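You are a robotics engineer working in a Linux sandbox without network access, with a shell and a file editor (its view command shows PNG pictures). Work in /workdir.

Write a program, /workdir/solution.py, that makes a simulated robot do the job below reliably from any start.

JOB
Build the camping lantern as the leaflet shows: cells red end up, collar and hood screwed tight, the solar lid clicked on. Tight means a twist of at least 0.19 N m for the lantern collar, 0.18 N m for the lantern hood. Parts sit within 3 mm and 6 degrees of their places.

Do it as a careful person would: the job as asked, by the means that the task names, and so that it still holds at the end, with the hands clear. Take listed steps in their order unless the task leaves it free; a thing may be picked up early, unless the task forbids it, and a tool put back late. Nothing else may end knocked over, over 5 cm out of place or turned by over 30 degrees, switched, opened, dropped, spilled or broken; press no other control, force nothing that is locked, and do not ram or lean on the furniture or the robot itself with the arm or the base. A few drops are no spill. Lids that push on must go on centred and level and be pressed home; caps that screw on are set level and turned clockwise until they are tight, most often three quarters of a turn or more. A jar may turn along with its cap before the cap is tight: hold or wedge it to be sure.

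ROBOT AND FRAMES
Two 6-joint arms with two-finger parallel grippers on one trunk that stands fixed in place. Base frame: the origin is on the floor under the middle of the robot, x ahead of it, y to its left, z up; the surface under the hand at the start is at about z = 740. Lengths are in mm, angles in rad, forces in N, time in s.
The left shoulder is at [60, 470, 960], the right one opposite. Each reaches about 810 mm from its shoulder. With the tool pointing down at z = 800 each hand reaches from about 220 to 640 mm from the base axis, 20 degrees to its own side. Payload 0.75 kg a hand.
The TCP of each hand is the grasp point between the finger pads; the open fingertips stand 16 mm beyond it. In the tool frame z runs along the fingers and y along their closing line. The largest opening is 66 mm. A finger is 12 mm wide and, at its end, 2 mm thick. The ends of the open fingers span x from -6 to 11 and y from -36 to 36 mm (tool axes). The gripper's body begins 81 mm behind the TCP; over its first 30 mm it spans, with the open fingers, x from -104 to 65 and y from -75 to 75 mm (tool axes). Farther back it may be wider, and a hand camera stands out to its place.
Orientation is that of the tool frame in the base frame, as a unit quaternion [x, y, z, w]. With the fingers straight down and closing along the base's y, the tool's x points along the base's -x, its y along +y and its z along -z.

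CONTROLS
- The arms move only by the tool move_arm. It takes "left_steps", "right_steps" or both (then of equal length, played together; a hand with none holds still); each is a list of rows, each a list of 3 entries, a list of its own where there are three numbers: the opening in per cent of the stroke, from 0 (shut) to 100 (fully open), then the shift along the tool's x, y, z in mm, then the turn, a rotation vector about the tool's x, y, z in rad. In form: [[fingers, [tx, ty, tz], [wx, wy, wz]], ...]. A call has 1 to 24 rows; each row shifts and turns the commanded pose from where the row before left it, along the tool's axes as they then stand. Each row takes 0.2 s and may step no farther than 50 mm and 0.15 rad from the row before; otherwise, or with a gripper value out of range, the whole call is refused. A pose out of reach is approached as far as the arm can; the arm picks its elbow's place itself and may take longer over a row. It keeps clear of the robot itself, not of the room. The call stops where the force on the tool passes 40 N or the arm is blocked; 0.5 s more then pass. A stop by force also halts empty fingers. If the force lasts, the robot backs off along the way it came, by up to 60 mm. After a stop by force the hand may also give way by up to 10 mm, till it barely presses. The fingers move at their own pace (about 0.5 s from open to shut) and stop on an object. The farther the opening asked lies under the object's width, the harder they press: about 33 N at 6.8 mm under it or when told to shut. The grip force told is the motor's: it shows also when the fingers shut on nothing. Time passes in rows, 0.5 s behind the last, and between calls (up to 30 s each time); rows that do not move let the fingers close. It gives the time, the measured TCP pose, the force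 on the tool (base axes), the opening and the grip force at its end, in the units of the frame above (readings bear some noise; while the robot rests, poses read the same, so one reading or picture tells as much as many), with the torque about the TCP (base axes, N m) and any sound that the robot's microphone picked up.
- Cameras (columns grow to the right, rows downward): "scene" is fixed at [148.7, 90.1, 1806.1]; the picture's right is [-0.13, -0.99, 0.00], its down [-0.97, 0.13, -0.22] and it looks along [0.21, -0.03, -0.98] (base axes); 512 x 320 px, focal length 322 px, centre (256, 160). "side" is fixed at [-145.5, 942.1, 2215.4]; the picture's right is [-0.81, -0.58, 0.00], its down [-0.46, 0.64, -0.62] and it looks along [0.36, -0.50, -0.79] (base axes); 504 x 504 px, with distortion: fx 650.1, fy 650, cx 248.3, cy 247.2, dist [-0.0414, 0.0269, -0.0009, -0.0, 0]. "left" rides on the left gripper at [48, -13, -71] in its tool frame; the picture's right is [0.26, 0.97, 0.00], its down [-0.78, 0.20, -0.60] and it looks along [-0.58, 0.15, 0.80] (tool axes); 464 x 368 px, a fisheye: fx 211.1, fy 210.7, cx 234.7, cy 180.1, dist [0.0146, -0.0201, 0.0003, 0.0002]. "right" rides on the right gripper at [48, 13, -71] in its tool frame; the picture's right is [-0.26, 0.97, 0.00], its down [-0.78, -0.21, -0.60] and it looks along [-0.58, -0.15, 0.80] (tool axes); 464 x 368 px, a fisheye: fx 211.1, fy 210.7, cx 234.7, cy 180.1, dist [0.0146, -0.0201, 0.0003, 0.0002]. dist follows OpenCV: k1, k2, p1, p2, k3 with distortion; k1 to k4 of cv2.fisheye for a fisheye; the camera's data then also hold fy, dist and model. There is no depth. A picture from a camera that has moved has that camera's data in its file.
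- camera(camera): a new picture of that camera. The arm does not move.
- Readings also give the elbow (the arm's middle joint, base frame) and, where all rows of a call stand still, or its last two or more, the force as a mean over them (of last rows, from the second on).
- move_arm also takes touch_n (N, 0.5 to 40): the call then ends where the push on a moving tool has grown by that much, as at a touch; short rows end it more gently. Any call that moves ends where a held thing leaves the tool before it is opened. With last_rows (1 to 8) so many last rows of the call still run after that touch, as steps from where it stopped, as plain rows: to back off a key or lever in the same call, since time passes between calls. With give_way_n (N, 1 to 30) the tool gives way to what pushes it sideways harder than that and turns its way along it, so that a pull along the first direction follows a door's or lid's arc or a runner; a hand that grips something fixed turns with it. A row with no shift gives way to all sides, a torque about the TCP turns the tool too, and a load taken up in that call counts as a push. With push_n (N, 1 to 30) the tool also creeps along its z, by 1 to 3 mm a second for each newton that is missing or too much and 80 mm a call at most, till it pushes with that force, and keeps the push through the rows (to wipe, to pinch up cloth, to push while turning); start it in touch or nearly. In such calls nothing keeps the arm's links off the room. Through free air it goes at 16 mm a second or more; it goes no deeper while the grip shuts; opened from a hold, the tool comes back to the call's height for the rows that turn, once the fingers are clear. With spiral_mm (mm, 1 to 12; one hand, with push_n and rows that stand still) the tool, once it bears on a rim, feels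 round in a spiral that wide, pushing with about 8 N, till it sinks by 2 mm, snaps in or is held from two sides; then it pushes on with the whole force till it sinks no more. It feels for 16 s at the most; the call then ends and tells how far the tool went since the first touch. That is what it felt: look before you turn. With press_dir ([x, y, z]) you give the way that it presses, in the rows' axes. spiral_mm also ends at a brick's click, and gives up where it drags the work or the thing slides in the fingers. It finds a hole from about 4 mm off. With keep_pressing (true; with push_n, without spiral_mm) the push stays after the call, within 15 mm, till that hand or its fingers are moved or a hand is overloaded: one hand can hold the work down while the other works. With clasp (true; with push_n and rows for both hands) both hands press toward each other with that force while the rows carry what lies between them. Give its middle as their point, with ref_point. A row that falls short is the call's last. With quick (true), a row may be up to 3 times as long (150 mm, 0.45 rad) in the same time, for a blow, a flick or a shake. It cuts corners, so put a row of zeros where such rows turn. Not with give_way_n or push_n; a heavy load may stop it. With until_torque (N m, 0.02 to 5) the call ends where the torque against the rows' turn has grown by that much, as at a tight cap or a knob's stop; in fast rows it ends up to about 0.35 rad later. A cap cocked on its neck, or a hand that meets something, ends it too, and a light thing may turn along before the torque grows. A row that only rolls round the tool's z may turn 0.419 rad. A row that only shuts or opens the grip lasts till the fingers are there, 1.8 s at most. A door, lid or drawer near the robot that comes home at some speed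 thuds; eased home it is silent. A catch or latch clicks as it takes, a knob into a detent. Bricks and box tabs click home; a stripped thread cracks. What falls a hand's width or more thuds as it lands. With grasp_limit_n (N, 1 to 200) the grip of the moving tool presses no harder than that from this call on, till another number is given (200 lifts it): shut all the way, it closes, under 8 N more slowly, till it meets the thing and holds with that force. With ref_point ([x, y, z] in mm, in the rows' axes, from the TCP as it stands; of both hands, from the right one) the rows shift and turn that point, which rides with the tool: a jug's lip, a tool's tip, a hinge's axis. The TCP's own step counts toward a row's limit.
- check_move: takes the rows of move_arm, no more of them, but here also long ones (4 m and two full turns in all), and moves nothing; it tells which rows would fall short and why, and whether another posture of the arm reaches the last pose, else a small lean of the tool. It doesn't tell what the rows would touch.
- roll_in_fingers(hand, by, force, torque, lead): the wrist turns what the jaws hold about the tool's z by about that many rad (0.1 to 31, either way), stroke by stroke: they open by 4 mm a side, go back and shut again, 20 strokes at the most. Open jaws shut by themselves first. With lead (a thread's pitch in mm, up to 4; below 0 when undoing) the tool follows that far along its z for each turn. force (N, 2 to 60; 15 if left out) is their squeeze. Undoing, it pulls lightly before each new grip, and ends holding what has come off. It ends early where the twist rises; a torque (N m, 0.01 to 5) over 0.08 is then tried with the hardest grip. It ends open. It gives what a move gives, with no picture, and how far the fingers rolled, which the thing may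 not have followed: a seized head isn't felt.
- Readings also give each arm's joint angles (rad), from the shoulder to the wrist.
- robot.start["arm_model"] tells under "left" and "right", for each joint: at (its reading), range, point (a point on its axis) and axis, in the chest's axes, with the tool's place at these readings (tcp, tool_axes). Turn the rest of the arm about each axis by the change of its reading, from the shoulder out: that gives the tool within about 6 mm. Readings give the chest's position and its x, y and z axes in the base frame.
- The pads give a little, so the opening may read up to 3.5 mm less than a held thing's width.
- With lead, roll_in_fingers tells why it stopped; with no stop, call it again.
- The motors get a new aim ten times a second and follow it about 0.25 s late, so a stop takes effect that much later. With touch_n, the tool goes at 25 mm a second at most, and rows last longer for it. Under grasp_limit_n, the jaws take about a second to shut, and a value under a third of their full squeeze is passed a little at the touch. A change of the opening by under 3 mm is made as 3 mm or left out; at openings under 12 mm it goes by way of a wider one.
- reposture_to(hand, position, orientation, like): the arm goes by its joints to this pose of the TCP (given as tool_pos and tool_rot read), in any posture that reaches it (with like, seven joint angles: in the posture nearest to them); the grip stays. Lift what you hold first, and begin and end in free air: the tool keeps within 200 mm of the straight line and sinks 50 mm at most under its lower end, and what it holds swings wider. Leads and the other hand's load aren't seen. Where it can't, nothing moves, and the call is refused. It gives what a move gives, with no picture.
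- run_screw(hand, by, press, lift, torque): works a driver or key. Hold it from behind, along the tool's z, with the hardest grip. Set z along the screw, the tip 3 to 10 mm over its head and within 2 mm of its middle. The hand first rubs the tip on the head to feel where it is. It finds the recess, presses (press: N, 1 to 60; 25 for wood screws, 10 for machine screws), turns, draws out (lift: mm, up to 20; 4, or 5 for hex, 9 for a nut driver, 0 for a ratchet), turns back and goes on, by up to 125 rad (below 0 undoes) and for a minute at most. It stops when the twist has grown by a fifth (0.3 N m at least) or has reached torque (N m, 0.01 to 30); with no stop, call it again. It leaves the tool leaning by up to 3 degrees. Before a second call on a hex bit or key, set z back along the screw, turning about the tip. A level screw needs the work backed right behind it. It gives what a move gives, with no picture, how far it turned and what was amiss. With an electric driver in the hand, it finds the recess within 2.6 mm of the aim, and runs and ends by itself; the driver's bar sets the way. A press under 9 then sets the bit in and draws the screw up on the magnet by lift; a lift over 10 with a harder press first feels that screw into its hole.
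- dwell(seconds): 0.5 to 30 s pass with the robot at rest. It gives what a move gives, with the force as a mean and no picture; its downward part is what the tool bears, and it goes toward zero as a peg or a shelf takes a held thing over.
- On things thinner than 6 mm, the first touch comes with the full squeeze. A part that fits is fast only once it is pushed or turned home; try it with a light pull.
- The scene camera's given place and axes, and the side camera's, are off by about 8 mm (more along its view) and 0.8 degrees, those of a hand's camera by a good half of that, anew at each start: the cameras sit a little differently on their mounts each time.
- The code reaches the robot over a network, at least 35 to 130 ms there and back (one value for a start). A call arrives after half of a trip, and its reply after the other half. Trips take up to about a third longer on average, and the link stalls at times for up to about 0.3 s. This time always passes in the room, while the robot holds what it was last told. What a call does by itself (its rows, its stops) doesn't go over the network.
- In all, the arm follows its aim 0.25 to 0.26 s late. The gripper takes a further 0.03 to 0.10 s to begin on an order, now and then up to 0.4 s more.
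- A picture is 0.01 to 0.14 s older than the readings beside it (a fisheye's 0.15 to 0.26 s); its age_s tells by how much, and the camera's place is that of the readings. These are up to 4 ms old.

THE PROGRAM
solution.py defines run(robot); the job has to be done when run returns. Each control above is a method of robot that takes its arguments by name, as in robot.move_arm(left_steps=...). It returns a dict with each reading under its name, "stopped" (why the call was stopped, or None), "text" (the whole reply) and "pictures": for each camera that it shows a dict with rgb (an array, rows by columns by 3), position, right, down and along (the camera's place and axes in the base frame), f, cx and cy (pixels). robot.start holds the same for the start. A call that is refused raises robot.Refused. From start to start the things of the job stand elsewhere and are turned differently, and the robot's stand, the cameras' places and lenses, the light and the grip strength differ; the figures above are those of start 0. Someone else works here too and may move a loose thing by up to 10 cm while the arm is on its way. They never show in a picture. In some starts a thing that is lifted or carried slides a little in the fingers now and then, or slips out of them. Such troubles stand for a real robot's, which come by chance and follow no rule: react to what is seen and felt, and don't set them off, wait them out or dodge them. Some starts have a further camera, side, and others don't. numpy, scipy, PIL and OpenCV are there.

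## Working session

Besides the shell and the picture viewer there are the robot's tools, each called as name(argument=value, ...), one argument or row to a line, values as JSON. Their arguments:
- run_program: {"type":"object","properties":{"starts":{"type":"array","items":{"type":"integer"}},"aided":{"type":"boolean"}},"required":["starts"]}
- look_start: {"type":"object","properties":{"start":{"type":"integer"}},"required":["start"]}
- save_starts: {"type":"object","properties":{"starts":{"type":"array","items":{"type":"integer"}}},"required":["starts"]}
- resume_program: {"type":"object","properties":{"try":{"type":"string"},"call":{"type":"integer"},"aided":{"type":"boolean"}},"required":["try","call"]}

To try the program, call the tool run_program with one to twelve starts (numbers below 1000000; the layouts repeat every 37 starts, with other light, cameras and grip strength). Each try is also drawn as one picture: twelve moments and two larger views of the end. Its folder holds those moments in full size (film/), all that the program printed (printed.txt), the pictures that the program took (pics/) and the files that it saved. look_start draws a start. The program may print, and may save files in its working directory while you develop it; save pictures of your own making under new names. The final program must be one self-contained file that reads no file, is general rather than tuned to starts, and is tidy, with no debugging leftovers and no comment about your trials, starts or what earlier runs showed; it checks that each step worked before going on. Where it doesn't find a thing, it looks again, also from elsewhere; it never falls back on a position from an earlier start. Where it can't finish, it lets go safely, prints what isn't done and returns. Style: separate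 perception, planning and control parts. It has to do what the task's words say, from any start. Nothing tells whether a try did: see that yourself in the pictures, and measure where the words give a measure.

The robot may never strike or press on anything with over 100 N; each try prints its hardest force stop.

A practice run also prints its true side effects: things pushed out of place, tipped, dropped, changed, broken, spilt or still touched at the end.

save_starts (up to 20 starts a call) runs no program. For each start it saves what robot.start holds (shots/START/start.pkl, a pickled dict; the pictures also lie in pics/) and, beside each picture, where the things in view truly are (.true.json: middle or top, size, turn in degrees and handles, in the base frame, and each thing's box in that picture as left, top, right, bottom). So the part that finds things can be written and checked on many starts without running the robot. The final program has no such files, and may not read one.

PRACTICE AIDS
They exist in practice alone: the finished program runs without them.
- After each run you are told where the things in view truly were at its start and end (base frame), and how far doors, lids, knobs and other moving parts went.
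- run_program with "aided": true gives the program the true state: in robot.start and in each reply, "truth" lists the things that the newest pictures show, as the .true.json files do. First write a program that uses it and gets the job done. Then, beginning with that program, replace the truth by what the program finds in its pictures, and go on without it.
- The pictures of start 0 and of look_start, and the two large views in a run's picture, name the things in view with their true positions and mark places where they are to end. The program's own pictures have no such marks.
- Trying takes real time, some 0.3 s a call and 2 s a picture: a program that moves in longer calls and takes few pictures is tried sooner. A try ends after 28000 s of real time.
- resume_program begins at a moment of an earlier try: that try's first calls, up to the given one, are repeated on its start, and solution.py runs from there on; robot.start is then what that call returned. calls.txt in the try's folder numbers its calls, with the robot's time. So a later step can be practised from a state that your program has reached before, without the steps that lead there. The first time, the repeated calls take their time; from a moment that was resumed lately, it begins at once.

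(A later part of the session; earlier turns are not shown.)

```bash
cd /workdir && cat src/g_job.py; cat dev/rec.py tools/build.py tools/ed.py tools/show.py
```

```text
from f_control import *  # build:drop

# ======================================================================================
# The job
# ======================================================================================

# Poses of the left hand, mirrored for the right: x, y, z, facing and lean in degrees.
PARKED = (300, 420, 1020, 0, 0)
OVER_MAT = (330, 100, 920, -90, -10)
SURVEY = ((330, 0, 1000, 0, 15), (330, 200, 1000, 0, 15), (330, 400, 1000, 0, 15), (430, 400, 950, 0, 20),
          (270, 420, 900, -80, 20), (260, 220, 900, -30, 30), (290, 60, 900, 30, 30), (410, 0, 900, 70, -30),
          (260, -30, 900, -40, 0), (420, -80, 900, -50, 30), (430, 160, 900, -170, 20), (420, 200, 900, -180, -20),
          (430, 150, 950, 0, 15))
SEARCH = ((330, 0, 1000, 0, 10), (330, 200, 1000, 0, 0), (330, 400, 1000, 0, 0), (430, 400, 960, 0, 20),
          (430, 220, 960, 0, 20), (430, 60, 960, -15, 20))
ATTEMPTS = 7


def standard_pose(arm, entry):
    x, y, z, facing, lean = entry
    sign = 1 if arm.side == "left" else -1
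    return tool_pose((x, y * sign, z), facing * sign * DEG, lean * DEG)


class Builder:
    """Carries out the leaflet's steps. Each raises a Setback where it doesn't work, and can then be begun anew."""

    def __init__(self, robot):
        self.arms = [Arm(robot, side) for side in SIDES]
        self.models = [arm.model for arm in self.arms]
        self.scene = self.site = None
        self.twists = []

    # ---- getting about

    def use(self, model):
        """The arm of a model, with the other one out of its way."""
        for arm in self.arms:
            if arm.model is model:
                self.arm = arm
            else:
                self.park(arm)
        return self.arm

    def park(self, arm):
        if norm(arm.pose.p - standard_pose(arm, PARKED).p) > 60:
            self.travel(arm, standard_pose(arm, PARKED))

    def travel(self, arm, goal):
        """Goes up, across and down: a part is carried low, and an empty hand goes over everything."""
        start, level = arm.pose, TABLE + 150
        if self.scene:
            lowest = Obstacles(self.scene, self.scene.everything).crossing(start, goal, arm.gap, arm.held)
            level = lowest if arm.held or norm((goal.p - start.p)[:2]) < 60 else max(lowest, level)
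        corners = [pose.at_level(level) for pose in (start, goal) if level > pose.p[2] + 2]
        arm.move(*(within_reach(arm.model, pose) for pose in (*corners, goal)))

    def look(self, arm):
        view = arm.look()
        self.scene.update(view)
        return view

    # ---- finding things

    def survey(self):
        """Looks the table over with both hands, and calibrates them on what they see."""
        views = []
        for model in self.models:
            arm = self.use(model)
            arm.move(standard_pose(arm, OVER_MAT))
            fingers = []
            for opening in (26, 40, 53, FULL_OPENING):
                arm.grip(opening)
                fingers.append(arm.look())
            if not fit_mount(model, fingers):
                raise Setback("the fingers don't show clearly")
            for entry in SURVEY:
                arm.move(standard_pose(arm, entry), stride=30)
                views.append(arm.look())
        things = calibrate(self.models, [seen for view in views for seen in standing_parts(view, MARKS, UNCALIBRATED)])
        if things is None:
            raise Setback("too few parts are in sight")
        self.scene = Scene(views, things)
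        for kind in filter(self.scene.missing, MARKS):
            self.scene.discover(views, kind)
        note("things", *[f"{t.kind}{t.pose.p.round()}" for t in self.scene.things])  # build:note

    def look_round(self):
        """Views from above, the nearest first. A hand that holds a part does all the looking."""
        arms = [self.arm] if self.arm.held else sorted(self.arms, key=lambda arm: arm is not self.arm)
        for arm in arms:
            poses = [standard_pose(arm, entry) for entry in SEARCH]
            while poses:
                poses.sort(key=lambda pose: -norm(pose.p - arm.pose.p))
                self.travel(self.use(arm.model), poses.pop())
                yield self.look(arm)

    def find(self, kind):
        """The loose parts of a kind. Looks round first if one has just gone from its place, or none is known."""
        scene, views = self.scene, []
        if scene.lost or not scene.loose(kind):
            wanted = scene.lost | {kind}
            for view in self.look_round():
                views.append(view)
                wanted |= scene.lost
                for missing in filter(scene.missing, wanted):
                    scene.discover(views, missing)
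                if not any(map(scene.missing, wanted)):
                    break
            note("FOUND", wanted, len(views), *[f"{t.kind}{t.pose.p.round()}" for t in scene.things])  # build:note
            scene.lost.clear()
        if not scene.loose(kind):
            raise Setback(f"no {kind} is in sight")
        return scene.loose(kind)

    def locate_lantern(self, view):
        lantern = self.scene.lantern
        if not lantern.locate(view):
            found = any(lantern.seek(view) for view in self.look_round())
            raise Setback("the lantern has been moved" if found else "the lantern isn't in sight")

    # ---- taking and setting down

    def close_on(self, arm, thing, pose):
        """Goes down round a part from above it, and grips it."""
        arm.opening = opening_for(thing)
        arm.settle(pose.at_level(thing.shoulder + FINGERTIP + 8), 1.2)
        if arm.lower(pose, 7) > 5:
            raise Setback(f"the fingers met something beside the {thing.kind}")
        arm.settle(pose)
        arm.grip(0)
        note("gap", thing.kind, arm.gap, arm.pose.inv()(pose.p))  # build:note
        if not arm.grips(thing):
            raise Setback(f"the fingers missed the {thing.kind}")
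        held = thing.within(arm.pose.inv())
        arm.held = Thing(thing.kind, held.pose.shifted(-held.middle * (0, 1, 0)))

    def take(self, thing, grasp):
        arm = self.use(grasp.model)
        note("TAKE", thing.kind, arm.side, thing.pose.p, thing.pose.axis, grasp.facing / DEG, grasp.lean / DEG, grasp.cost)  # build:note
        arm.opening = FULL_OPENING
        self.travel(arm, grasp.pose(thing).at_level(hover_height(thing)))
        if not self.scene.locate(self.look(arm), thing):
            raise Setback(f"the {thing.kind} isn't where it was")
        self.close_on(arm, thing, grasp.pose(thing))
        self.scene.things.remove(thing)
        arm.rise(arm.pose.p[2] + 22)
        self.check_held(arm, arm.look())
        return arm

    def check_held(self, arm, view):
        """Makes sure that the part is still held, and notes where it has slid to."""
        if not arm.grips(arm.held):
            raise Setback(f"the {arm.held.kind} slipped out")
        locate_held(view)

    def let_go(self, arm, *beside):
        """Opens the fingers a little and goes straight up. Gives the part where it was left."""
        thing = arm.held.within(arm.pose)
        arm.release(min(thing.shape.width + 10, FULL_OPENING))
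        arm.rise(hover_height(thing, *beside))
        return thing

    def set_down(self, arm, places):
        """Stands the held part on the first of the places that the hand gets to, or else lays it there."""
        held = arm.held
        pose = next(placings(arm.model, held, arm.pose, places, Obstacles(self.scene, self.scene.everything)), None)
        if pose is None:
            raise Setback(f"there is no place for the {held.kind}")
        end = pose @ held.pose
        note("SET", held.kind, end.p, end.axis, pose.axis)  # build:note
        self.travel(arm, pose.shifted(UP * 15))
        self.check_held(arm, self.look(arm))
        slid = pose @ held.pose
        pose = Pose(end.p, rot(swing(slid.axis, end.axis)) @ slid.R) @ held.pose.inv()
        arm.lower(pose.shifted(-UP * 2), 3)
        note("rest", arm.pose.p - pose.p, arm.force)  # build:note
        thing = self.let_go(arm)
        self.scene.things.append(Thing(held.kind, Pose(thing.pose.at_level(end.p[2]).p, end.R)))

    def fetch(self, kind):
        """Gets a part into a hand that reaches the site, from straight above, by way of the table if need be."""
        site = self.scene.lantern.pose.p if self.scene.lantern else self.site
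        builders = [model for model in self.models if can_build(model, site, kind)]
        if not builders:
            raise Setback("the lantern is out of reach")
        for _ in range(6):
            if not self.arm.held:
                thing = min(self.find(kind), key=lambda thing: norm(thing.middle - site) + 1000 * (not thing.upright))
                grasp = next(grasps(self.scene, builders, thing, [0]), None)
                if grasp is None or grasp.cost > 10:
                    grasp = next(grasps(self.scene, self.models, thing, np.arange(0, 53, 4) * DEG), None)
                if grasp is None:
                    raise Setback(f"no hand gets at the {kind}")
                self.take(thing, grasp)
            arm = self.arm
            if arm.model in builders and arm.held.pose.axis[2] < -np.cos(3.5 * DEG):
                return arm
            self.set_down(arm, relay_places(self.scene, arm.held.within(arm.pose), builders))
        raise Setback(f"the {kind} doesn't come within reach")

    def place_foot(self):
        if not self.arm.held:
            self.site = choose_site(self.scene, self.models, self.find("foot")[0])
        arm = self.fetch("foot")
        self.set_down(arm, [self.site])
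        foot = self.scene.loose("foot")[0]
        if not self.scene.locate(self.look(arm), foot):
            raise Setback("the foot doesn't stand where it was set")
        self.scene.things.remove(foot)
        self.scene.lantern = Lantern(foot.pose)

    # ---- putting parts on the lantern

    def insert(self, arm, at, facing):
        """Lowers the held part onto its place on the lantern, feeling for the way. Gives the tool's pose there."""
        lantern, held = self.scene.lantern, arm.held

        def pose_at(offset, height):
            upright = (tool_pose((0, 0, 0), facing) @ held.pose).levelled()
            return Pose(lantern.pose(at) + (*offset, height), upright.R) @ held.pose.inv()

        aside = heading(facing)[:2] * (45 if held.shape.radius > 20 else 25 if held.kind == "tower" else 0)
        self.travel(arm, pose_at(aside, lantern.height + 16))
        view = self.look(arm)
        self.check_held(arm, view)
        self.locate_lantern(view)
        arm.settle(pose_at((0, 0), lantern.height + 7), 1.2)
        search, level, goal = Search(), MOUTH[held.kind], LODGED[held.kind]
        arm.lower(pose_at((0, 0), level + 3))
        for _ in range(20):
            offset = search.best()
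            arm.settle(pose_at(offset, level + 2.5), 0.6)
            if arm.lower(pose_at(offset, level - 5), 2.5) < 2.5 or arm.force[2] < 4:
                arm.lower(pose_at(offset, goal - 2), 4)
            end = arm.pose(held.pose.p) - lantern.pose(at)
            note("PECK", held.kind, offset, end, arm.force)  # build:note
            if not arm.grips(held):
                raise Setback(f"the {held.kind} slipped out")
            if end[2] < goal + 2.5:
                return pose_at(offset, end[2])
            level = end[2]
            search.missed(end[:2])
        raise Setback(f"the {held.kind} doesn't go on")

    def put(self, kind):
        """Puts a part on the lantern. A cap also gets its first turns, and the lid a first push."""
        lantern, arm = self.scene.lantern, self.fetch(kind)
        at, facing = np.zeros(3), outward(arm.model, lantern.pose.p)
        if kind == "cell":
            at = CELL_HOLES[len(lantern.parts) - 1]
            facing += wrap(bearing(lantern.pose.R @ at) - facing, np.pi)
        else:
            facing += STROKE / 2 if kind in ("collar", "hood") else 100 * DEG * (1 if arm.side == "left" else -1)
        pose = self.insert(arm, at, facing)
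        if kind in ("collar", "hood"):
            self.twists = []
            arm.screw(pose, self.twists)
        if kind == "lid":
            note("CLICK", arm.press(pose, 18))  # build:note
        thing = self.let_go(arm, *lantern.things).within(lantern.pose.inv())
        lantern.parts.append(Thing(kind, Pose(at + UP * SEAT[kind], thing.pose.levelled().R)))
        arm.grip(FULL_OPENING)
        lantern.measure_top(self.look(arm))

    def tighten(self, kind):
        """Screws the topmost part down stroke by stroke, with a fresh look and grip for each."""
        lantern, arm = self.scene.lantern, self.arm
        for _ in range(8):
            grasp = Grasp(arm.model, outward(arm.model, lantern.pose.p) + STROKE / 2, 0)
            arm.opening = FULL_OPENING
            self.travel(arm, grasp.pose(lantern.things[-1]).at_level(lantern.things[-1].shoulder + FINGERTIP + 20))
            view = self.look(arm)
            self.locate_lantern(view)
            lantern.measure_top(view)
            pose = grasp.pose(lantern.things[-1])
            self.close_on(arm, lantern.things[-1], pose)
            tight = arm.screw(pose, self.twists)
            lantern.pose = Pose(self.let_go(arm).pose.at_level(TABLE).p, lantern.pose.R)
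            if tight:
                if abs(lantern.measure_top(self.look(arm)) - SEAT[kind]) > 2.5:
                    raise Setback(f"the {kind} binds before it is down")
                return
        raise Setback(f"the {kind} doesn't get tight")

    def press_lid(self):
        lantern, arm = self.scene.lantern, self.arm
        arm.grip(0)
        lid = lantern.things[-1]
        pose = Pose(lid.pose.p + UP * (lid.shape.height + FINGERTIP), arm.pose.R) @ Pose((-2.5, 0, 0))
        arm.settle(pose.shifted(UP * 6))
        arm.lower(pose.shifted(-UP * 4), 3)
        note("CLICK2", arm.press(pose, 30))  # build:note
        arm.rise(hover_height(lid))
        arm.grip(FULL_OPENING)
        lantern.measure_top(self.look(arm))

    # ---- setbacks

    def recover(self):
        """Gets the working hand clear, keeping hold of a loose part."""
        arm = self.arm
        if arm.held and not (arm.grips(arm.held) and self.scene.missing(arm.held.kind)):
            self.scene.lost.add(arm.held.kind)
            arm.held = None
        if not arm.held:
            arm.release(min(arm.gap + 8, FULL_OPENING))
        arm.rise(min(arm.pose.p[2] + 30, max(arm.pose.p[2], TABLE + 200)))

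    def attempt(self, step, *arguments):
        for left in reversed(range(ATTEMPTS)):
            try:
                return step(*arguments)
            except Setback as setback:
                note("SETBACK", setback)  # build:note
                if not left:
                    raise
            self.recover()


def run(robot):
    builder = Builder(robot)
    builder.attempt(builder.survey)
    builder.attempt(builder.place_foot)
    for kind in ("cell", "cell", "cell", "collar", "tower", "globe", "cone", "hood", "lid"):
        builder.attempt(builder.put, kind)
        if kind in ("collar", "hood"):
            builder.attempt(builder.tighten, kind)
    builder.attempt(builder.press_lid)
    builder.park(builder.arm)
import pickle, traceback
class Recorder:
    def __init__(s, robot):
        s.robot, s.start, s.Refused, s.log = robot, robot.start, robot.Refused, []
    def __getattr__(s, name):
        def call(**kw):
            o = getattr(s.robot, name)(**kw)
            s.log.append((name, kw, {**o, 'pictures': {c: {k: v for k, v in p.items() if k != 'rgb'} for c, p in o.get('pictures', {}).items()}})); return o
        return call
_run = run
REC = None
def note(*a):
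    REC.notes.append((len(REC.log), ' '.join(str(np.round(x, 2)) if isinstance(x, (np.ndarray, float)) else str(x) for x in a)))
def run(robot):
    global REC
    np.set_printoptions(suppress=True, linewidth=200)
    REC = r = Recorder(robot); r.notes = []
    try:
        _run(r)
    except Exception:
        print(traceback.format_exc()[-900:])
    finally:
        if 'replay' not in robot.start:
            pickle.dump((dict(robot.start), r.log), open('log.pkl', 'wb'))
        open('notes.txt', 'w').write(''.join(f'{k} {t}\n' for k, t in r.notes))
import sys,glob
files=sorted(glob.glob('/workdir/src/[a-z]_*.py'))+sys.argv[1:]
parts=[''.join(l for l in open(f) if '# build:drop' not in l and (sys.argv[1:] or '# build:note' not in l)).strip('\n') for f in files]
open('/workdir/solution.py','w').write('\n\n\n'.join(parts)+'\n')
compile(open('/workdir/solution.py').read(),'solution.py','exec')
def sub(name,*pairs):
    import glob
    p=glob.glob(f'/workdir/src/{name}_*.py')[0] if len(name)==1 else name
    s=open(p).read()
    for a,b in zip(pairs[::2],pairs[1::2]):
        if isinstance(a,tuple):
            i=s.index(a[0]);j=s.index(a[1],i) if a[1] else len(s);s=s[:i]+b+s[j:]
        else:
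            assert s.count(a)==1,(s.count(a),a);s=s.replace(a,b)
    open(p,'w').write(s)
"""show.py run from to [names...]: notes with the truth of the named things; 'go' adds the free moves"""
import sys,re,pickle
run,a,b,*names=sys.argv[1:]
st,log=pickle.load(open(f'/workdir/runs/{run}/log.pkl','rb'))
for l in open(f'/workdir/runs/{run}/notes.txt'):
    k=int(l.split()[0])
    if not int(a)<=k<=int(b): continue
    T=' | '.join('%s %d %d %d y%d t%d'%(t['name'].split()[-1][:4],*t['centre'],t['yaw'],t['tilt']) for t in log[k-1][2].get('truth',[]) if t['name'].split()[-1] in names and 'torch' not in t['name'])
    v=[[float(x) for x in g.split()] for g in re.findall(r'\[([^\]]*)\]',l)] if '  bear' in l or '  go' in l else 0
    if '  bear' in l: print(k,'F',l.split()[2],'%.1f %.1f %.1f'%tuple(v[0]),'r',l.split('roll')[1].split()[0],'Fz %.0f'%v[3][2],'Mz %.2f'%v[4][2],l.split(']')[-1].strip(),'|',T)
    elif '  go' in l:
        if 'go' in names: print(k,'go',l.split()[3],'%.1f %.1f %.1f'%tuple(v[0]),'err %.1f %.1f %.1f'%tuple(v[1]),'Fz %.0f'%v[3][2],'|',T)
    else: print(re.sub(' +',' ',l.strip()))
```

run_program(
  starts=[7,13,35],
  aided=true,
)

```text
start 7: the program ran to its end; ended at 993 s after 795 calls; force stops 0; side effects: none; picture: runs/011_start7/film.png
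truly, at the start (base frame, mm): lantern foot middle [377.0, 99.0, 760.0], turned 145.0 degrees; lantern cell middle [307.0, 411.0, 765.0], turned -78.0 degrees; lantern cell middle [383.0, 325.0, 769.0], turned -90.0 degrees; lantern cell middle [456.0, 226.0, 765.0], turned 169.0 degrees; lamp tower middle [569.0, 255.0, 760.0], turned 173.0 degrees; lantern globe middle [364.0, -147.0, 770.0], turned 58.0 degrees; mirror cone middle [431.0, -46.0, 749.0], turned 42.0 degrees; lantern collar middle [465.0, 368.0, 793.0], turned -76.0 degrees; lantern hood middle [503.0, 167.0, 749.0], turned 98.0 degrees; solar lid middle [526.0, 47.0, 745.0], turned -127.0 degrees; lantern leaflet middle [740.0, 194.0, 873.0], turned -89.0 degrees; orange plug middle [501.0, 646.0, 746.0], turned -90.0 degrees
truly, at the end (base frame, mm): lantern foot middle [324.0, 0.0, 760.0], turned 99.0 degrees; lantern cell middle [311.0, -2.0, 769.0], turned 132.0 degrees; lantern cell middle [329.0, 13.0, 769.0], turned -177.0 degrees; lantern cell middle [333.0, -10.0, 769.0], turned 156.0 degrees; lamp tower middle [324.0, 0.0, 827.0], turned -128.0 degrees; lantern globe middle [324.0, 0.0, 831.0], turned -50.0 degrees; mirror cone middle [324.0, 1.0, 858.0], turned -87.0 degrees; lantern collar middle [324.0, 0.0, 823.0], turned -14.0 degrees; lantern hood middle [324.0, 0.0, 876.0], turned 144.0 degrees; solar lid middle [324.0, 0.0, 886.0], turned -41.0 degrees; green solar torch middle [340.0, -515.0, 764.0], turned -90.0 degrees; torch box lid flap middle [353.0, -637.0, 741.0], turned to -0.0 degrees (shut 90.0, open 0.0); orange plug middle [501.0, 646.0, 746.0], turned -90.0 degrees; torch box left lid wing middle [227.0, -740.0, 741.0], turned to 0.0 degrees (shut 90.0,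 open 0.0); torch box lid middle [353.0, -744.0, 741.0], turned to 0.0 degrees (shut 90.0, open 0.0)
truly, parts that move: torch box lid flap turns from 90 (shut) to 0 (open) degrees: -0 at the start, -0 to -0 on the way, -0 at the end; torch box lid turns from 90 (shut) to 0 (open) degrees: 0 at the start, 0 to 0 on the way, 0 at the end; torch box left lid wing turns from 90 (shut) to 0 (open) degrees: 0 at the start, 0 to 0 on the way, 0 at the end; torch box right lid wing turns from 90 (shut) to 0 (open) degrees: 0 at the start, 0 to 0 on the way, 0 at the end

start 13: the program ran to its end; ended at 987 s after 786 calls; force stops 0; side effects: none; picture: runs/011_start13/film.png
truly, at the start (base frame, mm): lantern foot middle [474.0, 86.0, 760.0], turned -138.0 degrees; lantern cell middle [296.0, 70.0, 765.0], turned -129.0 degrees; lantern cell middle [355.0, -26.0, 765.0], turned -132.0 degrees; lantern cell middle [422.0, -135.0, 765.0], turned -51.0 degrees; lamp tower middle [505.0, -15.0, 760.0], turned 42.0 degrees; lantern globe middle [496.0, -145.0, 770.0], turned 64.0 degrees; mirror cone middle [481.0, -414.0, 749.0], turned 43.0 degrees; lantern collar middle [535.0, -253.0, 793.0], turned -134.0 degrees; lantern hood middle [297.0, -332.0, 749.0], turned 125.0 degrees; solar lid middle [325.0, -516.0, 745.0], turned 30.0 degrees; orange plug middle [501.0, 296.0, 746.0], turned -90.0 degrees; lantern leaflet middle [728.0, -276.0, 873.0], turned -88.0 degrees
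truly, at the end (base frame, mm): lantern foot middle [307.0, 6.0, 760.0], turned -173.0 degrees; lantern cell middle [319.0, 15.0, 769.0], turned 149.0 degrees; lantern cell middle [310.0, -7.0, 769.0], turned -28.0 degrees; lantern cell middle [295.0, 12.0, 769.0], turned -97.0 degrees; lamp tower middle [307.0, 6.0, 827.0], turned 158.0 degrees; lantern globe middle [307.0, 6.0, 831.0], turned -29.0 degrees; mirror cone middle [308.0, 6.0, 858.0], turned -22.0 degrees; lantern collar middle [307.0, 6.0, 823.0], turned 35.0 degrees; lantern hood middle [307.0, 6.0, 876.0], turned -105.0 degrees; solar lid middle [307.0, 6.0, 886.0], turned 2.0 degrees; orange plug middle [501.0, 296.0, 746.0], turned -90.0 degrees

start 35: the program ran to its end; ended at 1056 s after 872 calls; force stops 0; side effects: none; picture: runs/011_start35/film.png
truly, at the start (base frame, mm): lantern foot middle [499.0, 167.0, 760.0], turned -27.0 degrees; lantern cell middle [664.0, 411.0, 765.0], turned -69.0 degrees; lantern cell middle [312.0, 238.0, 765.0], turned -170.0 degrees; lantern cell middle [473.0, 80.0, 765.0], turned -140.0 degrees; lamp tower middle [426.0, 100.0, 760.0], turned 117.0 degrees; lantern globe middle [544.0, 22.0, 770.0], turned 67.0 degrees; mirror cone middle [466.0, -73.0, 749.0], turned 83.0 degrees; lantern collar middle [335.0, 127.0, 793.0], turned -147.0 degrees; lantern hood middle [376.0, 22.0, 749.0], turned 171.0 degrees; solar lid middle [378.0, -79.0, 745.0], turned 37.0 degrees; orange plug middle [501.0, 646.0, 746.0], turned -90.0 degrees; lantern leaflet middle [713.0, 81.0, 873.0], turned -89.0 degrees
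truly, at the end (base frame, mm): lantern foot middle [275.0, -20.0, 760.0], turned -69.0 degrees; lantern cell middle [273.0, -34.0, 769.0], turned -159.0 degrees; lantern cell middle [264.0, -11.0, 769.0], turned -168.0 degrees; lantern cell middle [288.0, -15.0, 769.0], turned 102.0 degrees; lamp tower middle [275.0, -20.0, 827.0], turned 162.0 degrees; lantern globe middle [275.0, -20.0, 831.0], turned 121.0 degrees; mirror cone middle [275.0, -20.0, 858.0], turned -30.0 degrees; lantern collar middle [275.0, -20.0, 823.0], turned -47.0 degrees; lantern hood middle [275.0, -20.0, 876.0], turned -46.0 degrees; solar lid middle [275.0, -20.0, 886.0], turned -50.0 degrees; green solar torch middle [340.0, -515.0, 764.0], turned -90.0 degrees; torch box lid flap middle [353.0, -637.0, 741.0], turned to -0.0 degrees (shut 90.0, open 0.0); orange plug middle [501.0, 646.0, 746.0], turned -90.0 degrees; torch box lid middle [353.0, -744.0, 741.0], turned to 0.0 degrees (shut 90.0, open 0.0); torch box left lid wing middle [227.0, -740.0, 741.0], turned to 0.0 degrees (shut 90.0, open 0.0)
truly, parts that move: torch box lid flap turns from 90 (shut) to 0 (open) degrees: -0 at the start, -0 to -0 on the way, -0 at the end; torch box left lid wing turns from 90 (shut) to 0 (open) degrees: 0 at the start, 0 to 0 on the way, 0 at the end; torch box lid turns from 90 (shut) to 0 (open) degrees: 0 at the start, 0 to 0 on the way, 0 at the end; torch box right lid wing turns from 90 (shut) to 0 (open) degrees: 0 at the start, 0 to 0 on the way, 0 at the end
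```

View /workdir/runs/011_start35/film.png

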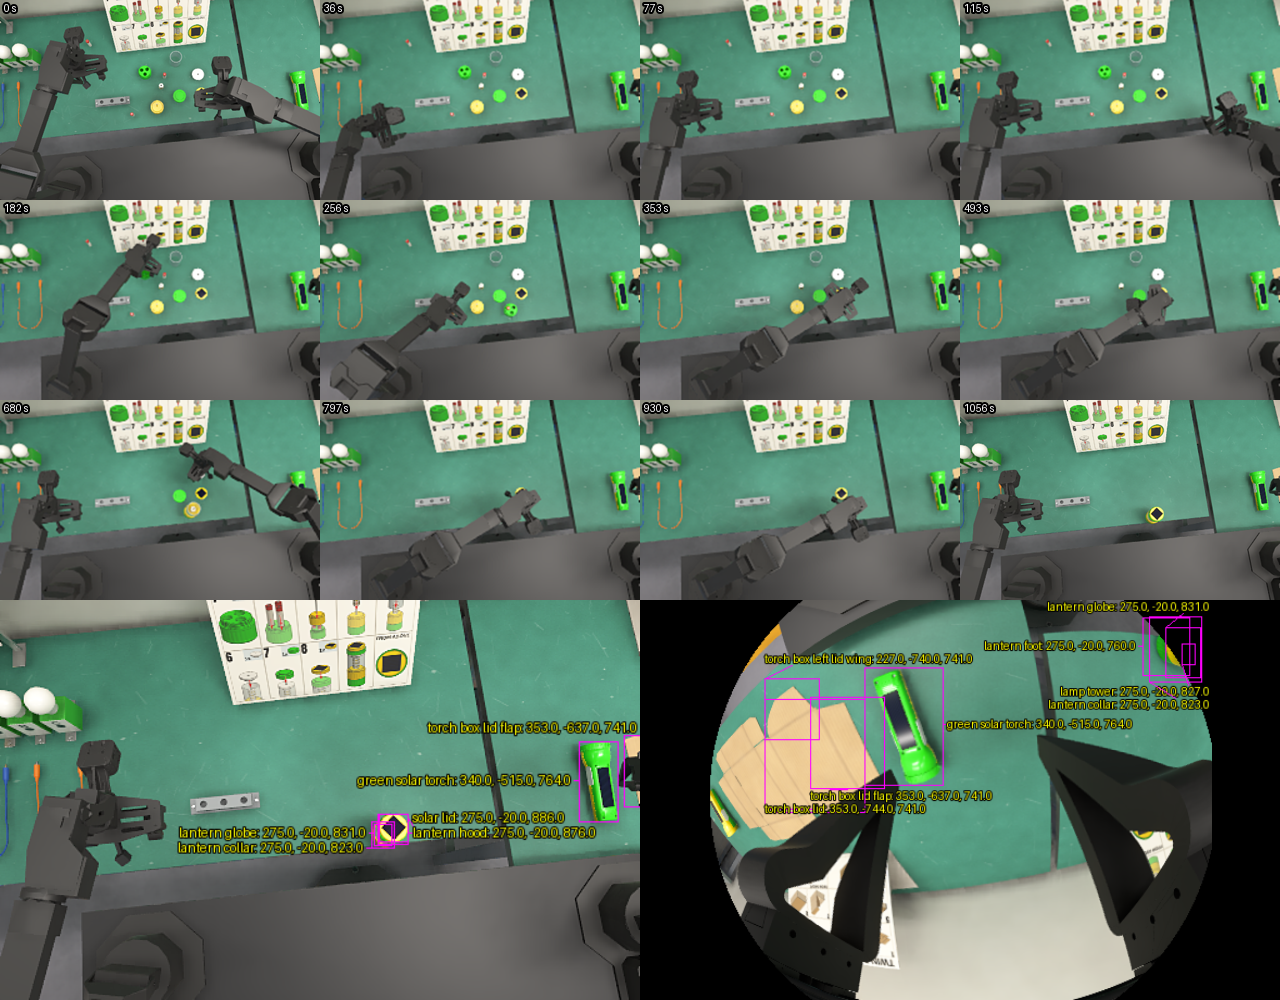

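```bash
cd /workdir; cp -r src /workdir/dev/src011; python3 tools/show.py 011_start35 0 2000 | grep -v " F " | cut -c1-190
```

```text
108 things cone[464. -73. 740.] cell[471. 79. 741.] foot[496. 166. 740.] tower[424. 99. 740.] collar[332. 126. 740.] lid[377. -79. 740.] cell[310. 238. 741.] hood[374. 21. 740.] globe[542. 2
109 TAKE foot left [496.43 166.31 739.79] [0. 0. 1.] -34.84 0.0 0.0
112 locate foot 0.9166667 0.92 [-0. 0.07 0.14]
124 gap foot 56.5 [ 0.06 -0.11 1.42]
127 inhand 0.81 166 [-0.14 0.15 0.05 -0.2 -0.2 0.28] [ 1.91 0.17 31.47]
127 SET foot [304. -20. 740.] [-0. 0. 1.] [-0.01 -0. -1. ]
130 inhand 0.85 166 [-0.03 0.07 0.01 -0.08 -0.02 -0.06] [ 1.88 0.23 31.48]
137 rest [-0.13 0.64 -0.67] [-2.1 1.1 3.5]
142 locate foot 0.95555556 0.96 [-0.3 0.14 -0.55]
142 TAKE cell left [471.15 79.23 741.12] [0. 0. 1.] -43.55 0.0 0.0
145 locate cell 0.9066667 0.91 [ 0.23 0.09 -1.2 ]
157 gap cell 12.7 [-0.5 -0.09 -0.84]
160 inhand 0.74 39 [ 0.11 0.34 -0.14 0.47 0.28 -0.47] [ 1.72 0.33 41.02]
163 inhand 0.79 39 [-0.17 0.04 0.4 -0.2 -0.05 0.07] [ 1.55 0.37 41.42]
163 lantern 0.54 104 [-0.1 -0.32 0.59 0. 0. 0.02] [303.37 -19.43 740.04]
176 PECK cell [0. 0.] [-0.26 0.35 17.9 ] [0.1 1. 1.3]
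182 lantern 0.59 229 [ 0.39 0.86 -0.27 0. 0. -0. ] [303.76 -18.57 739.77]
182 TOP cell 0.68 37 [12.7 -0.59 0.5 ] 0.27
182 TAKE cell left [309.6 237.66 741.07] [0. 0. 1.] -42.96 0.0 0.0
185 locate cell 0.94666666 0.95 [ 0.46 -0.3 -0.57]
192 gap cell 12.7 [-0.02 -0.29 0.14]
195 inhand 0.87 38 [-0. 0.01 0.37 0.23 0.1 -0.12] [ 2.07 -0.07 42.51]
198 inhand 0.88 42 [-0.42 0.08 0.85 0.41 -0.11 -0.27] [ 1.65 0.01 43.36]
198 lantern 0.81 116 [ 0.01 -0.22 0.06 0. -0. -0.01] [303.77 -18.79 739.83]
214 PECK cell [0. 0.] [ 0.07 0.01 18.95] [-0.5 0.7 0.8]
220 lantern 0.53 248 [-0.88 -0.85 -0.01 -0. 0. -0.03] [302.89 -19.64 739.82]
220 TOP cell 0.52 31 [-6.69 11.77 0.63] 0.44
220 TAKE cell left [662.85 410.95 740.45] [0. 0. 1.] -5.6 12.0 1.26
224 locate cell 0.92105263 0.92 [-0.63 1.05 -0.09]
239 gap cell 12.5 [ 0.54 -0.5 -0.84]
242 inhand 0.86 42 [-0.63 -0.05 -0.82 0.19 0.65 -4.32] [11.02 -0.05 40.24]
242 SET cell [588. 388. 740.] [-0. 0. 1.] [ 0.22 -0. -0.97]
245 inhand 0.84 43 [ 0.09 -0.06 -0.06 0.04 0.13 -0.96] [11.11 -0.11 40.18]
251 rest [ 0.89 -0.11 1.2 ] [-4.8 1.6 5.7]
254 TAKE cell left [589.08 387.86 740. ] [-0. 0. 1.] -8.84 0.0 0.0
257 locate cell 0.94666666 0.95 [-0.39 0.04 0.12]
272 gap cell 12.7 [0.93 0.52 1.63]
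275 inhand 0.74 39 [-0.09 0.13 -1.63 0.31 0.61 -0.27] [ 2.85 0.2 42. ]
278 inhand 0.79 42 [ 0.22 -0.06 -0.95 0.9 0.02 -0.61] [ 3.07 0.14 41.05]
278 lantern 0.62 200 [-0.7 -0.43 0.12 -0. -0. 0.07] [302.19 -20.07 739.94]
296 PECK cell [0. 0.] [-0.61 0.26 18.78] [-1.1 2.2 1.3]
302 lantern 0.63 241 [-0.21 0.41 -0.05 -0. 0. 0.02] [301.98 -19.66 739.89]
302 TOP cell 0.68 38 [ -7.74 -12.88 1.17] 1.08
302 TAKE collar left [332.3 126.35 740.11] [-0. -0. 1.] -51.62 0.0 0.0
305 locate collar 0.95789474 0.96 [ 0.22 -0.16 -0.1 ]
314 gap collar 56.5 [ 0.15 0.41 -0.11]
317 inhand 0.83 109 [-0.42 0.05 -0.5 -0.27 -0.77 -0.32] [-0.31 0.09 33.39]
320 inhand 0.87 110 [-0.03 0.15 0.07 -0.11 0.02 -0.15] [-0.33 0.24 33.45]
320 lantern 0.51 201 [ 0.07 0.33 0.28 -0. 0. -0.1 ] [302.05 -19.33 740.17]
333 PECK collar [0. 0.] [-0.39 0.2 35.09] [-2.2 3.9 3.5]
353 lantern 0.85 133 [-3.41 0.55 0.25 0. 0. 0. ] [298.64 -18.79 740.42]
353 TOP collar 0.99 90 [ 0.05 -0.62 32.93] 33.35
357 lantern 0.95 149 [-0.1 0.2 -0.26 0. -0. -0.17] [298.54 -18.59 740.16]
357 lantern 0.95 148 [ 0.33 0.2 0.01 -0. 0. -0.79] [298.87 -18.39 740.17]
357 TOP collar 0.96 112 [ 0.07 -0.48 32.89] 33.06
368 gap collar 56.8 [ 1.17 -0.62 -1.46]
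390 lantern 0.94 154 [-1.72 2.32 -0.89 0. -0. 0.39] [297.04 -16.98 739.11]
390 lantern 0.92 156 [ 0.06 0.04 0.01 -0. 0. -0.16] [297.1 -16.94 739.12]
390 TOP collar 0.96 113 [ 0.05 -0.15 31.86] 30.98
400 gap collar 56.8 [0.19 0.11 0.22]
415 lantern 0.74 137 [ 1.52 -0.6 -0.36 -0. -0. -0.72] [296.82 -16.82 739.64]
415 TOP collar 0.95 94 [ 0.17 -0.19 29.77] 29.41
415 TAKE tower left [423.64 99.1 740.21] [-0. -0. 1.] 324.05 0.0 0.01
418 locate tower 0.5492666 0.98 [-0.06 0.16 0.1 ]
429 gap tower 17.3 [-0.48 -0.05 0.27]
432 inhand 0.9 39 [ 0.65 -0.01 -0.83 -0.1 0.22 0.09] [ 2.1 -0.01 32.44]
435 inhand 0.92 39 [-0.06 0.05 -0.04 -0.04 -0.15 -0.36] [ 2.04 0.04 32.39]
435 lantern 1.0 72 [-0.29 -0.05 0.34 0. 0. -0. ] [296.53 -16.87 739.98]
465 PECK tower [0. 0.] [ 0.47 -0.75 67.73] [ 0. -0.5 4.7]
471 lantern 0.75 168 [ 0.35 0.26 -0.05 0. 0. -0.07] [296.89 -16.61 739.93]
471 TOP tower 0.81 42 [ 0.36 -0.25 67.98] 67.91
471 TAKE globe left [541.91 21.74 740.17] [-0. 0. 1.] -42.93 28.0 2.93
474 locate globe 0.75 0.75 [0.07 0.24 0.23]
481 gap globe 52.5 [-1.45 0.47 -2. ]
484 inhand 0.67 49 [-0.28 0.04 0. -0.01 0.25 0.41] [26.91 0.07 48.29]
484 SET globe [440. 96. 740.] [0. 0. 1.] [ 0.34 -0.33 -0.88]
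487 inhand 0.67 49 [-0.09 0.3 -0.19 -0.01 -0.21 0.44] [26.82 0.37 48.1 ]
492 rest [ 1.7 -1.3 1.08] [-1.5 -0.3 4.3]
495 TAKE globe left [442.12 94.37 740. ] [0. 0. 1.] -44.52 0.0 0.0
498 locate globe 1.0 1.0 [-0.01 -0.72 0.28]
512 gap globe 52.7 [-0.27 0.22 0.83]
515 inhand 1.0 54 [-0.07 0.02 -0.28 0.03 0.15 -0. ] [ 1.51 0.07 56.56]
518 inhand 0.94 54 [ 0.14 0.03 0.04 -0.03 0.09 0.01] [ 1.64 0.09 56.6 ]
518 lantern 0.98 102 [-0.26 -0.22 0.03 -0. 0. -1.01] [296.63 -16.83 739.96]
551 PECK globe [0. 0.] [ 0.08 -0.79 61.04] [ 0.7 -1.9 7.5]
557 lantern 0.74 220 [ 0.25 -0.34 -0.03 0. -0. -0. ] [296.88 -17.17 739.94]
557 TOP globe 1.0 72 [ 0.15 -0.04 60.86] 60.8
558 TAKE cone right [464.22 -73.29 739.95] [0. 0. 1.] 44.46 0.0 0.26
561 locate cone 0.9159941 1.0 [ 0.23 -0.02 -0.2 ]
566 gap cone 51.3 [-0.61 0.29 -0.81]
569 inhand 1.0 66 [ 0.41 -0.23 -0.5 0.62 0.07 -0.26] [ 1.88 -0.23 25.68]
572 inhand 0.89 66 [-0.09 -0.19 0.17 0.05 -0.29 -0.03] [ 1.79 -0.41 25.85]
572 lantern 0.94 101 [ 0.39 0.03 0.15 -0. 0. -0.11] [297.26 -17.13 740.08]
586 PECK cone [0. 0.] [ 1.08 1.35 123.76] [0.6 1.8 8.7]
595 PECK cone [0. 0.] [ 0.28 -0.01 111.51] [ 0.4 -0.6 8.6]
601 lantern 0.73 177 [ 0.29 0.56 -0.25 -0. -0. 0.51] [297.55 -16.57 739.83]
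601 TOP cone 0.86 80 [ 0.11 -0.04 108.69] 108.52
602 TAKE hood left [374.12 21.37 739.86] [-0. 0. 1.] 214.99 28.0 3.74
606 locate hood 0.9375 0.94 [-0.5 -0.36 -0.09]
617 gap hood 56.2 [ 0.43 -0.04 -0.53]
620 inhand 0.75 124 [-0.78 0.27 -0.35 -0.01 -0.67 0.92] [ 9.75 0.27 18. ]
620 SET hood [432. 100. 740.] [-0. 0. 1.] [ 0.15 -0.44 -0.89]
623 inhand 0.95 122 [-0.12 -0.06 0.08 0. -0.13 -0.25] [ 9.63 0.21 18.08]
630 rest [ 0.05 -0.31 0.28] [-3. 3.5 5.2]
633 TAKE hood left [432.07 99.69 740. ] [-0. 0. 1.] -44.87 0.0 0.0
636 locate hood 0.8785047 0.88 [-0.41 0.04 -0.14]
643 gap hood 56.5 [ 0.21 0.17 -0.03]
646 inhand 0.88 94 [-0.12 0.09 -0.12 -0.02 -0.38 -0.01] [ 0.08 0.1 20.34]
650 inhand 0.86 94 [ 0.01 0.08 0.1 0.02 -0.02 0.02] [ 0.09 0.17 20.44]
650 lantern 0.48 69 [-1.17 0.03 0.15 -0. 0. -0. ] [296.38 -16.54 739.98]
662 PECK hood [0. 0.] [ 0.28 -0.66 129.47] [-0.5 -0.6 4.3]
682 lantern 0.74 190 [-1.66 0.67 1.06 -0. -0. 0.68] [294.72 -15.87 741.04]
682 TOP hood 0.89 97 [ 0.33 0.02 127.97] 129.01
686 lantern 0.77 188 [ 0.46 0.54 -0.74 0. -0. 0.04] [295.18 -15.33 740.31]
686 lantern 0.78 188 [-0.05 -0.15 0. -0. -0. 0.59] [295.13 -15.48 740.31]
686 TOP hood 0.88 95 [ 0.31 -0.12 128.26] 128.56
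699 gap hood 56.3 [ 0.06 0.06 -1.38]
720 lantern 0.83 166 [-11.11 -12.09 -0.05 0. 0. -0.6 ] [282.75 -26.89 739.95]
720 lantern 0.82 167 [ 0.17 0.08 -0. 0. 0. -0.55] [282.92 -26.8 739.95]
720 TOP hood 0.95 83 [ 0.35 -0.18 128.31] 128.26
726 gap hood 55.5 [ 0.67 0.3 -2.36]
747 lantern 0.84 166 [ -9.46 -11.08 -0.57 -0. -0. -0.49] [273.06 -37.76 739.43]
747 lantern 0.83 166 [-0.02 -0.02 -0.01 0. 0. 0.08] [273.04 -37.78 739.42]
747 TOP hood 0.99 82 [ 0.22 -0.29 127.9 ] 127.32
759 gap hood 56.4 [-0.38 -0.19 0.7 ]
780 lantern 0.8 183 [ 0.03 -0.38 -0.72 0. 0. 0.14] [270.55 -36.79 739.28]
780 lantern 0.8 181 [-0.2 0.01 0.02 -0. -0. 0.64] [270.35 -36.78 739.3 ]
780 TOP hood 0.89 92 [ 0.05 -0.17 127.2 ] 126.5
787 gap hood 56.4 [-0.26 0.04 -0.01]
814 lantern 0.8 180 [ 6.51 16.18 -0.54 -0. 0. 0.29] [272.06 -21.36 739.46]
814 TOP hood 0.86 88 [ -0.11 -0.26 126.67] 126.13
816 TAKE lid right [376.76 -79.22 739.87] [ 0. -0. 1.] 50.97 0.0 0.0
819 locate lid 0.74264705 0.74 [-0.1 0.13 0.1 ]
826 gap lid 51.4 [ 0.5 0.16 -0.85]
829 inhand 0.68 119 [-0.76 -0.12 -0.42 0.07 -0.67 -0.39] [ 1.72 -0.13 18.02]
832 inhand 0.67 119 [ 0.08 0.07 -0.13 -0.06 0.12 -0.04] [ 1.8 -0.06 17.89]
832 lantern 1.0 56 [ 0.8 0.49 0.18 -0. -0. -0. ] [272.86 -20.87 739.64]
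839 PECK lid [0. 0.] [ 0.87 1.49 142.51] [0.8 1.6 8.9]
841 SOUND heard: snap
845 CLICK False
851 lantern 0.74 243 [-0.21 0.28 0.4 -0. 0. 0.08] [272.66 -20.6 740.04]
851 TOP lid 0.76 115 [ -0.25 0.14 141.38] 141.43
867 CLICK2 False
871 lantern 0.73 244 [ 0.18 -0.07 0.21 0. -0. -0.02] [272.84 -20.67 740.25]
871 TOP lid 0.78 115 [ -0.39 0.25 141.74] 141.99
```

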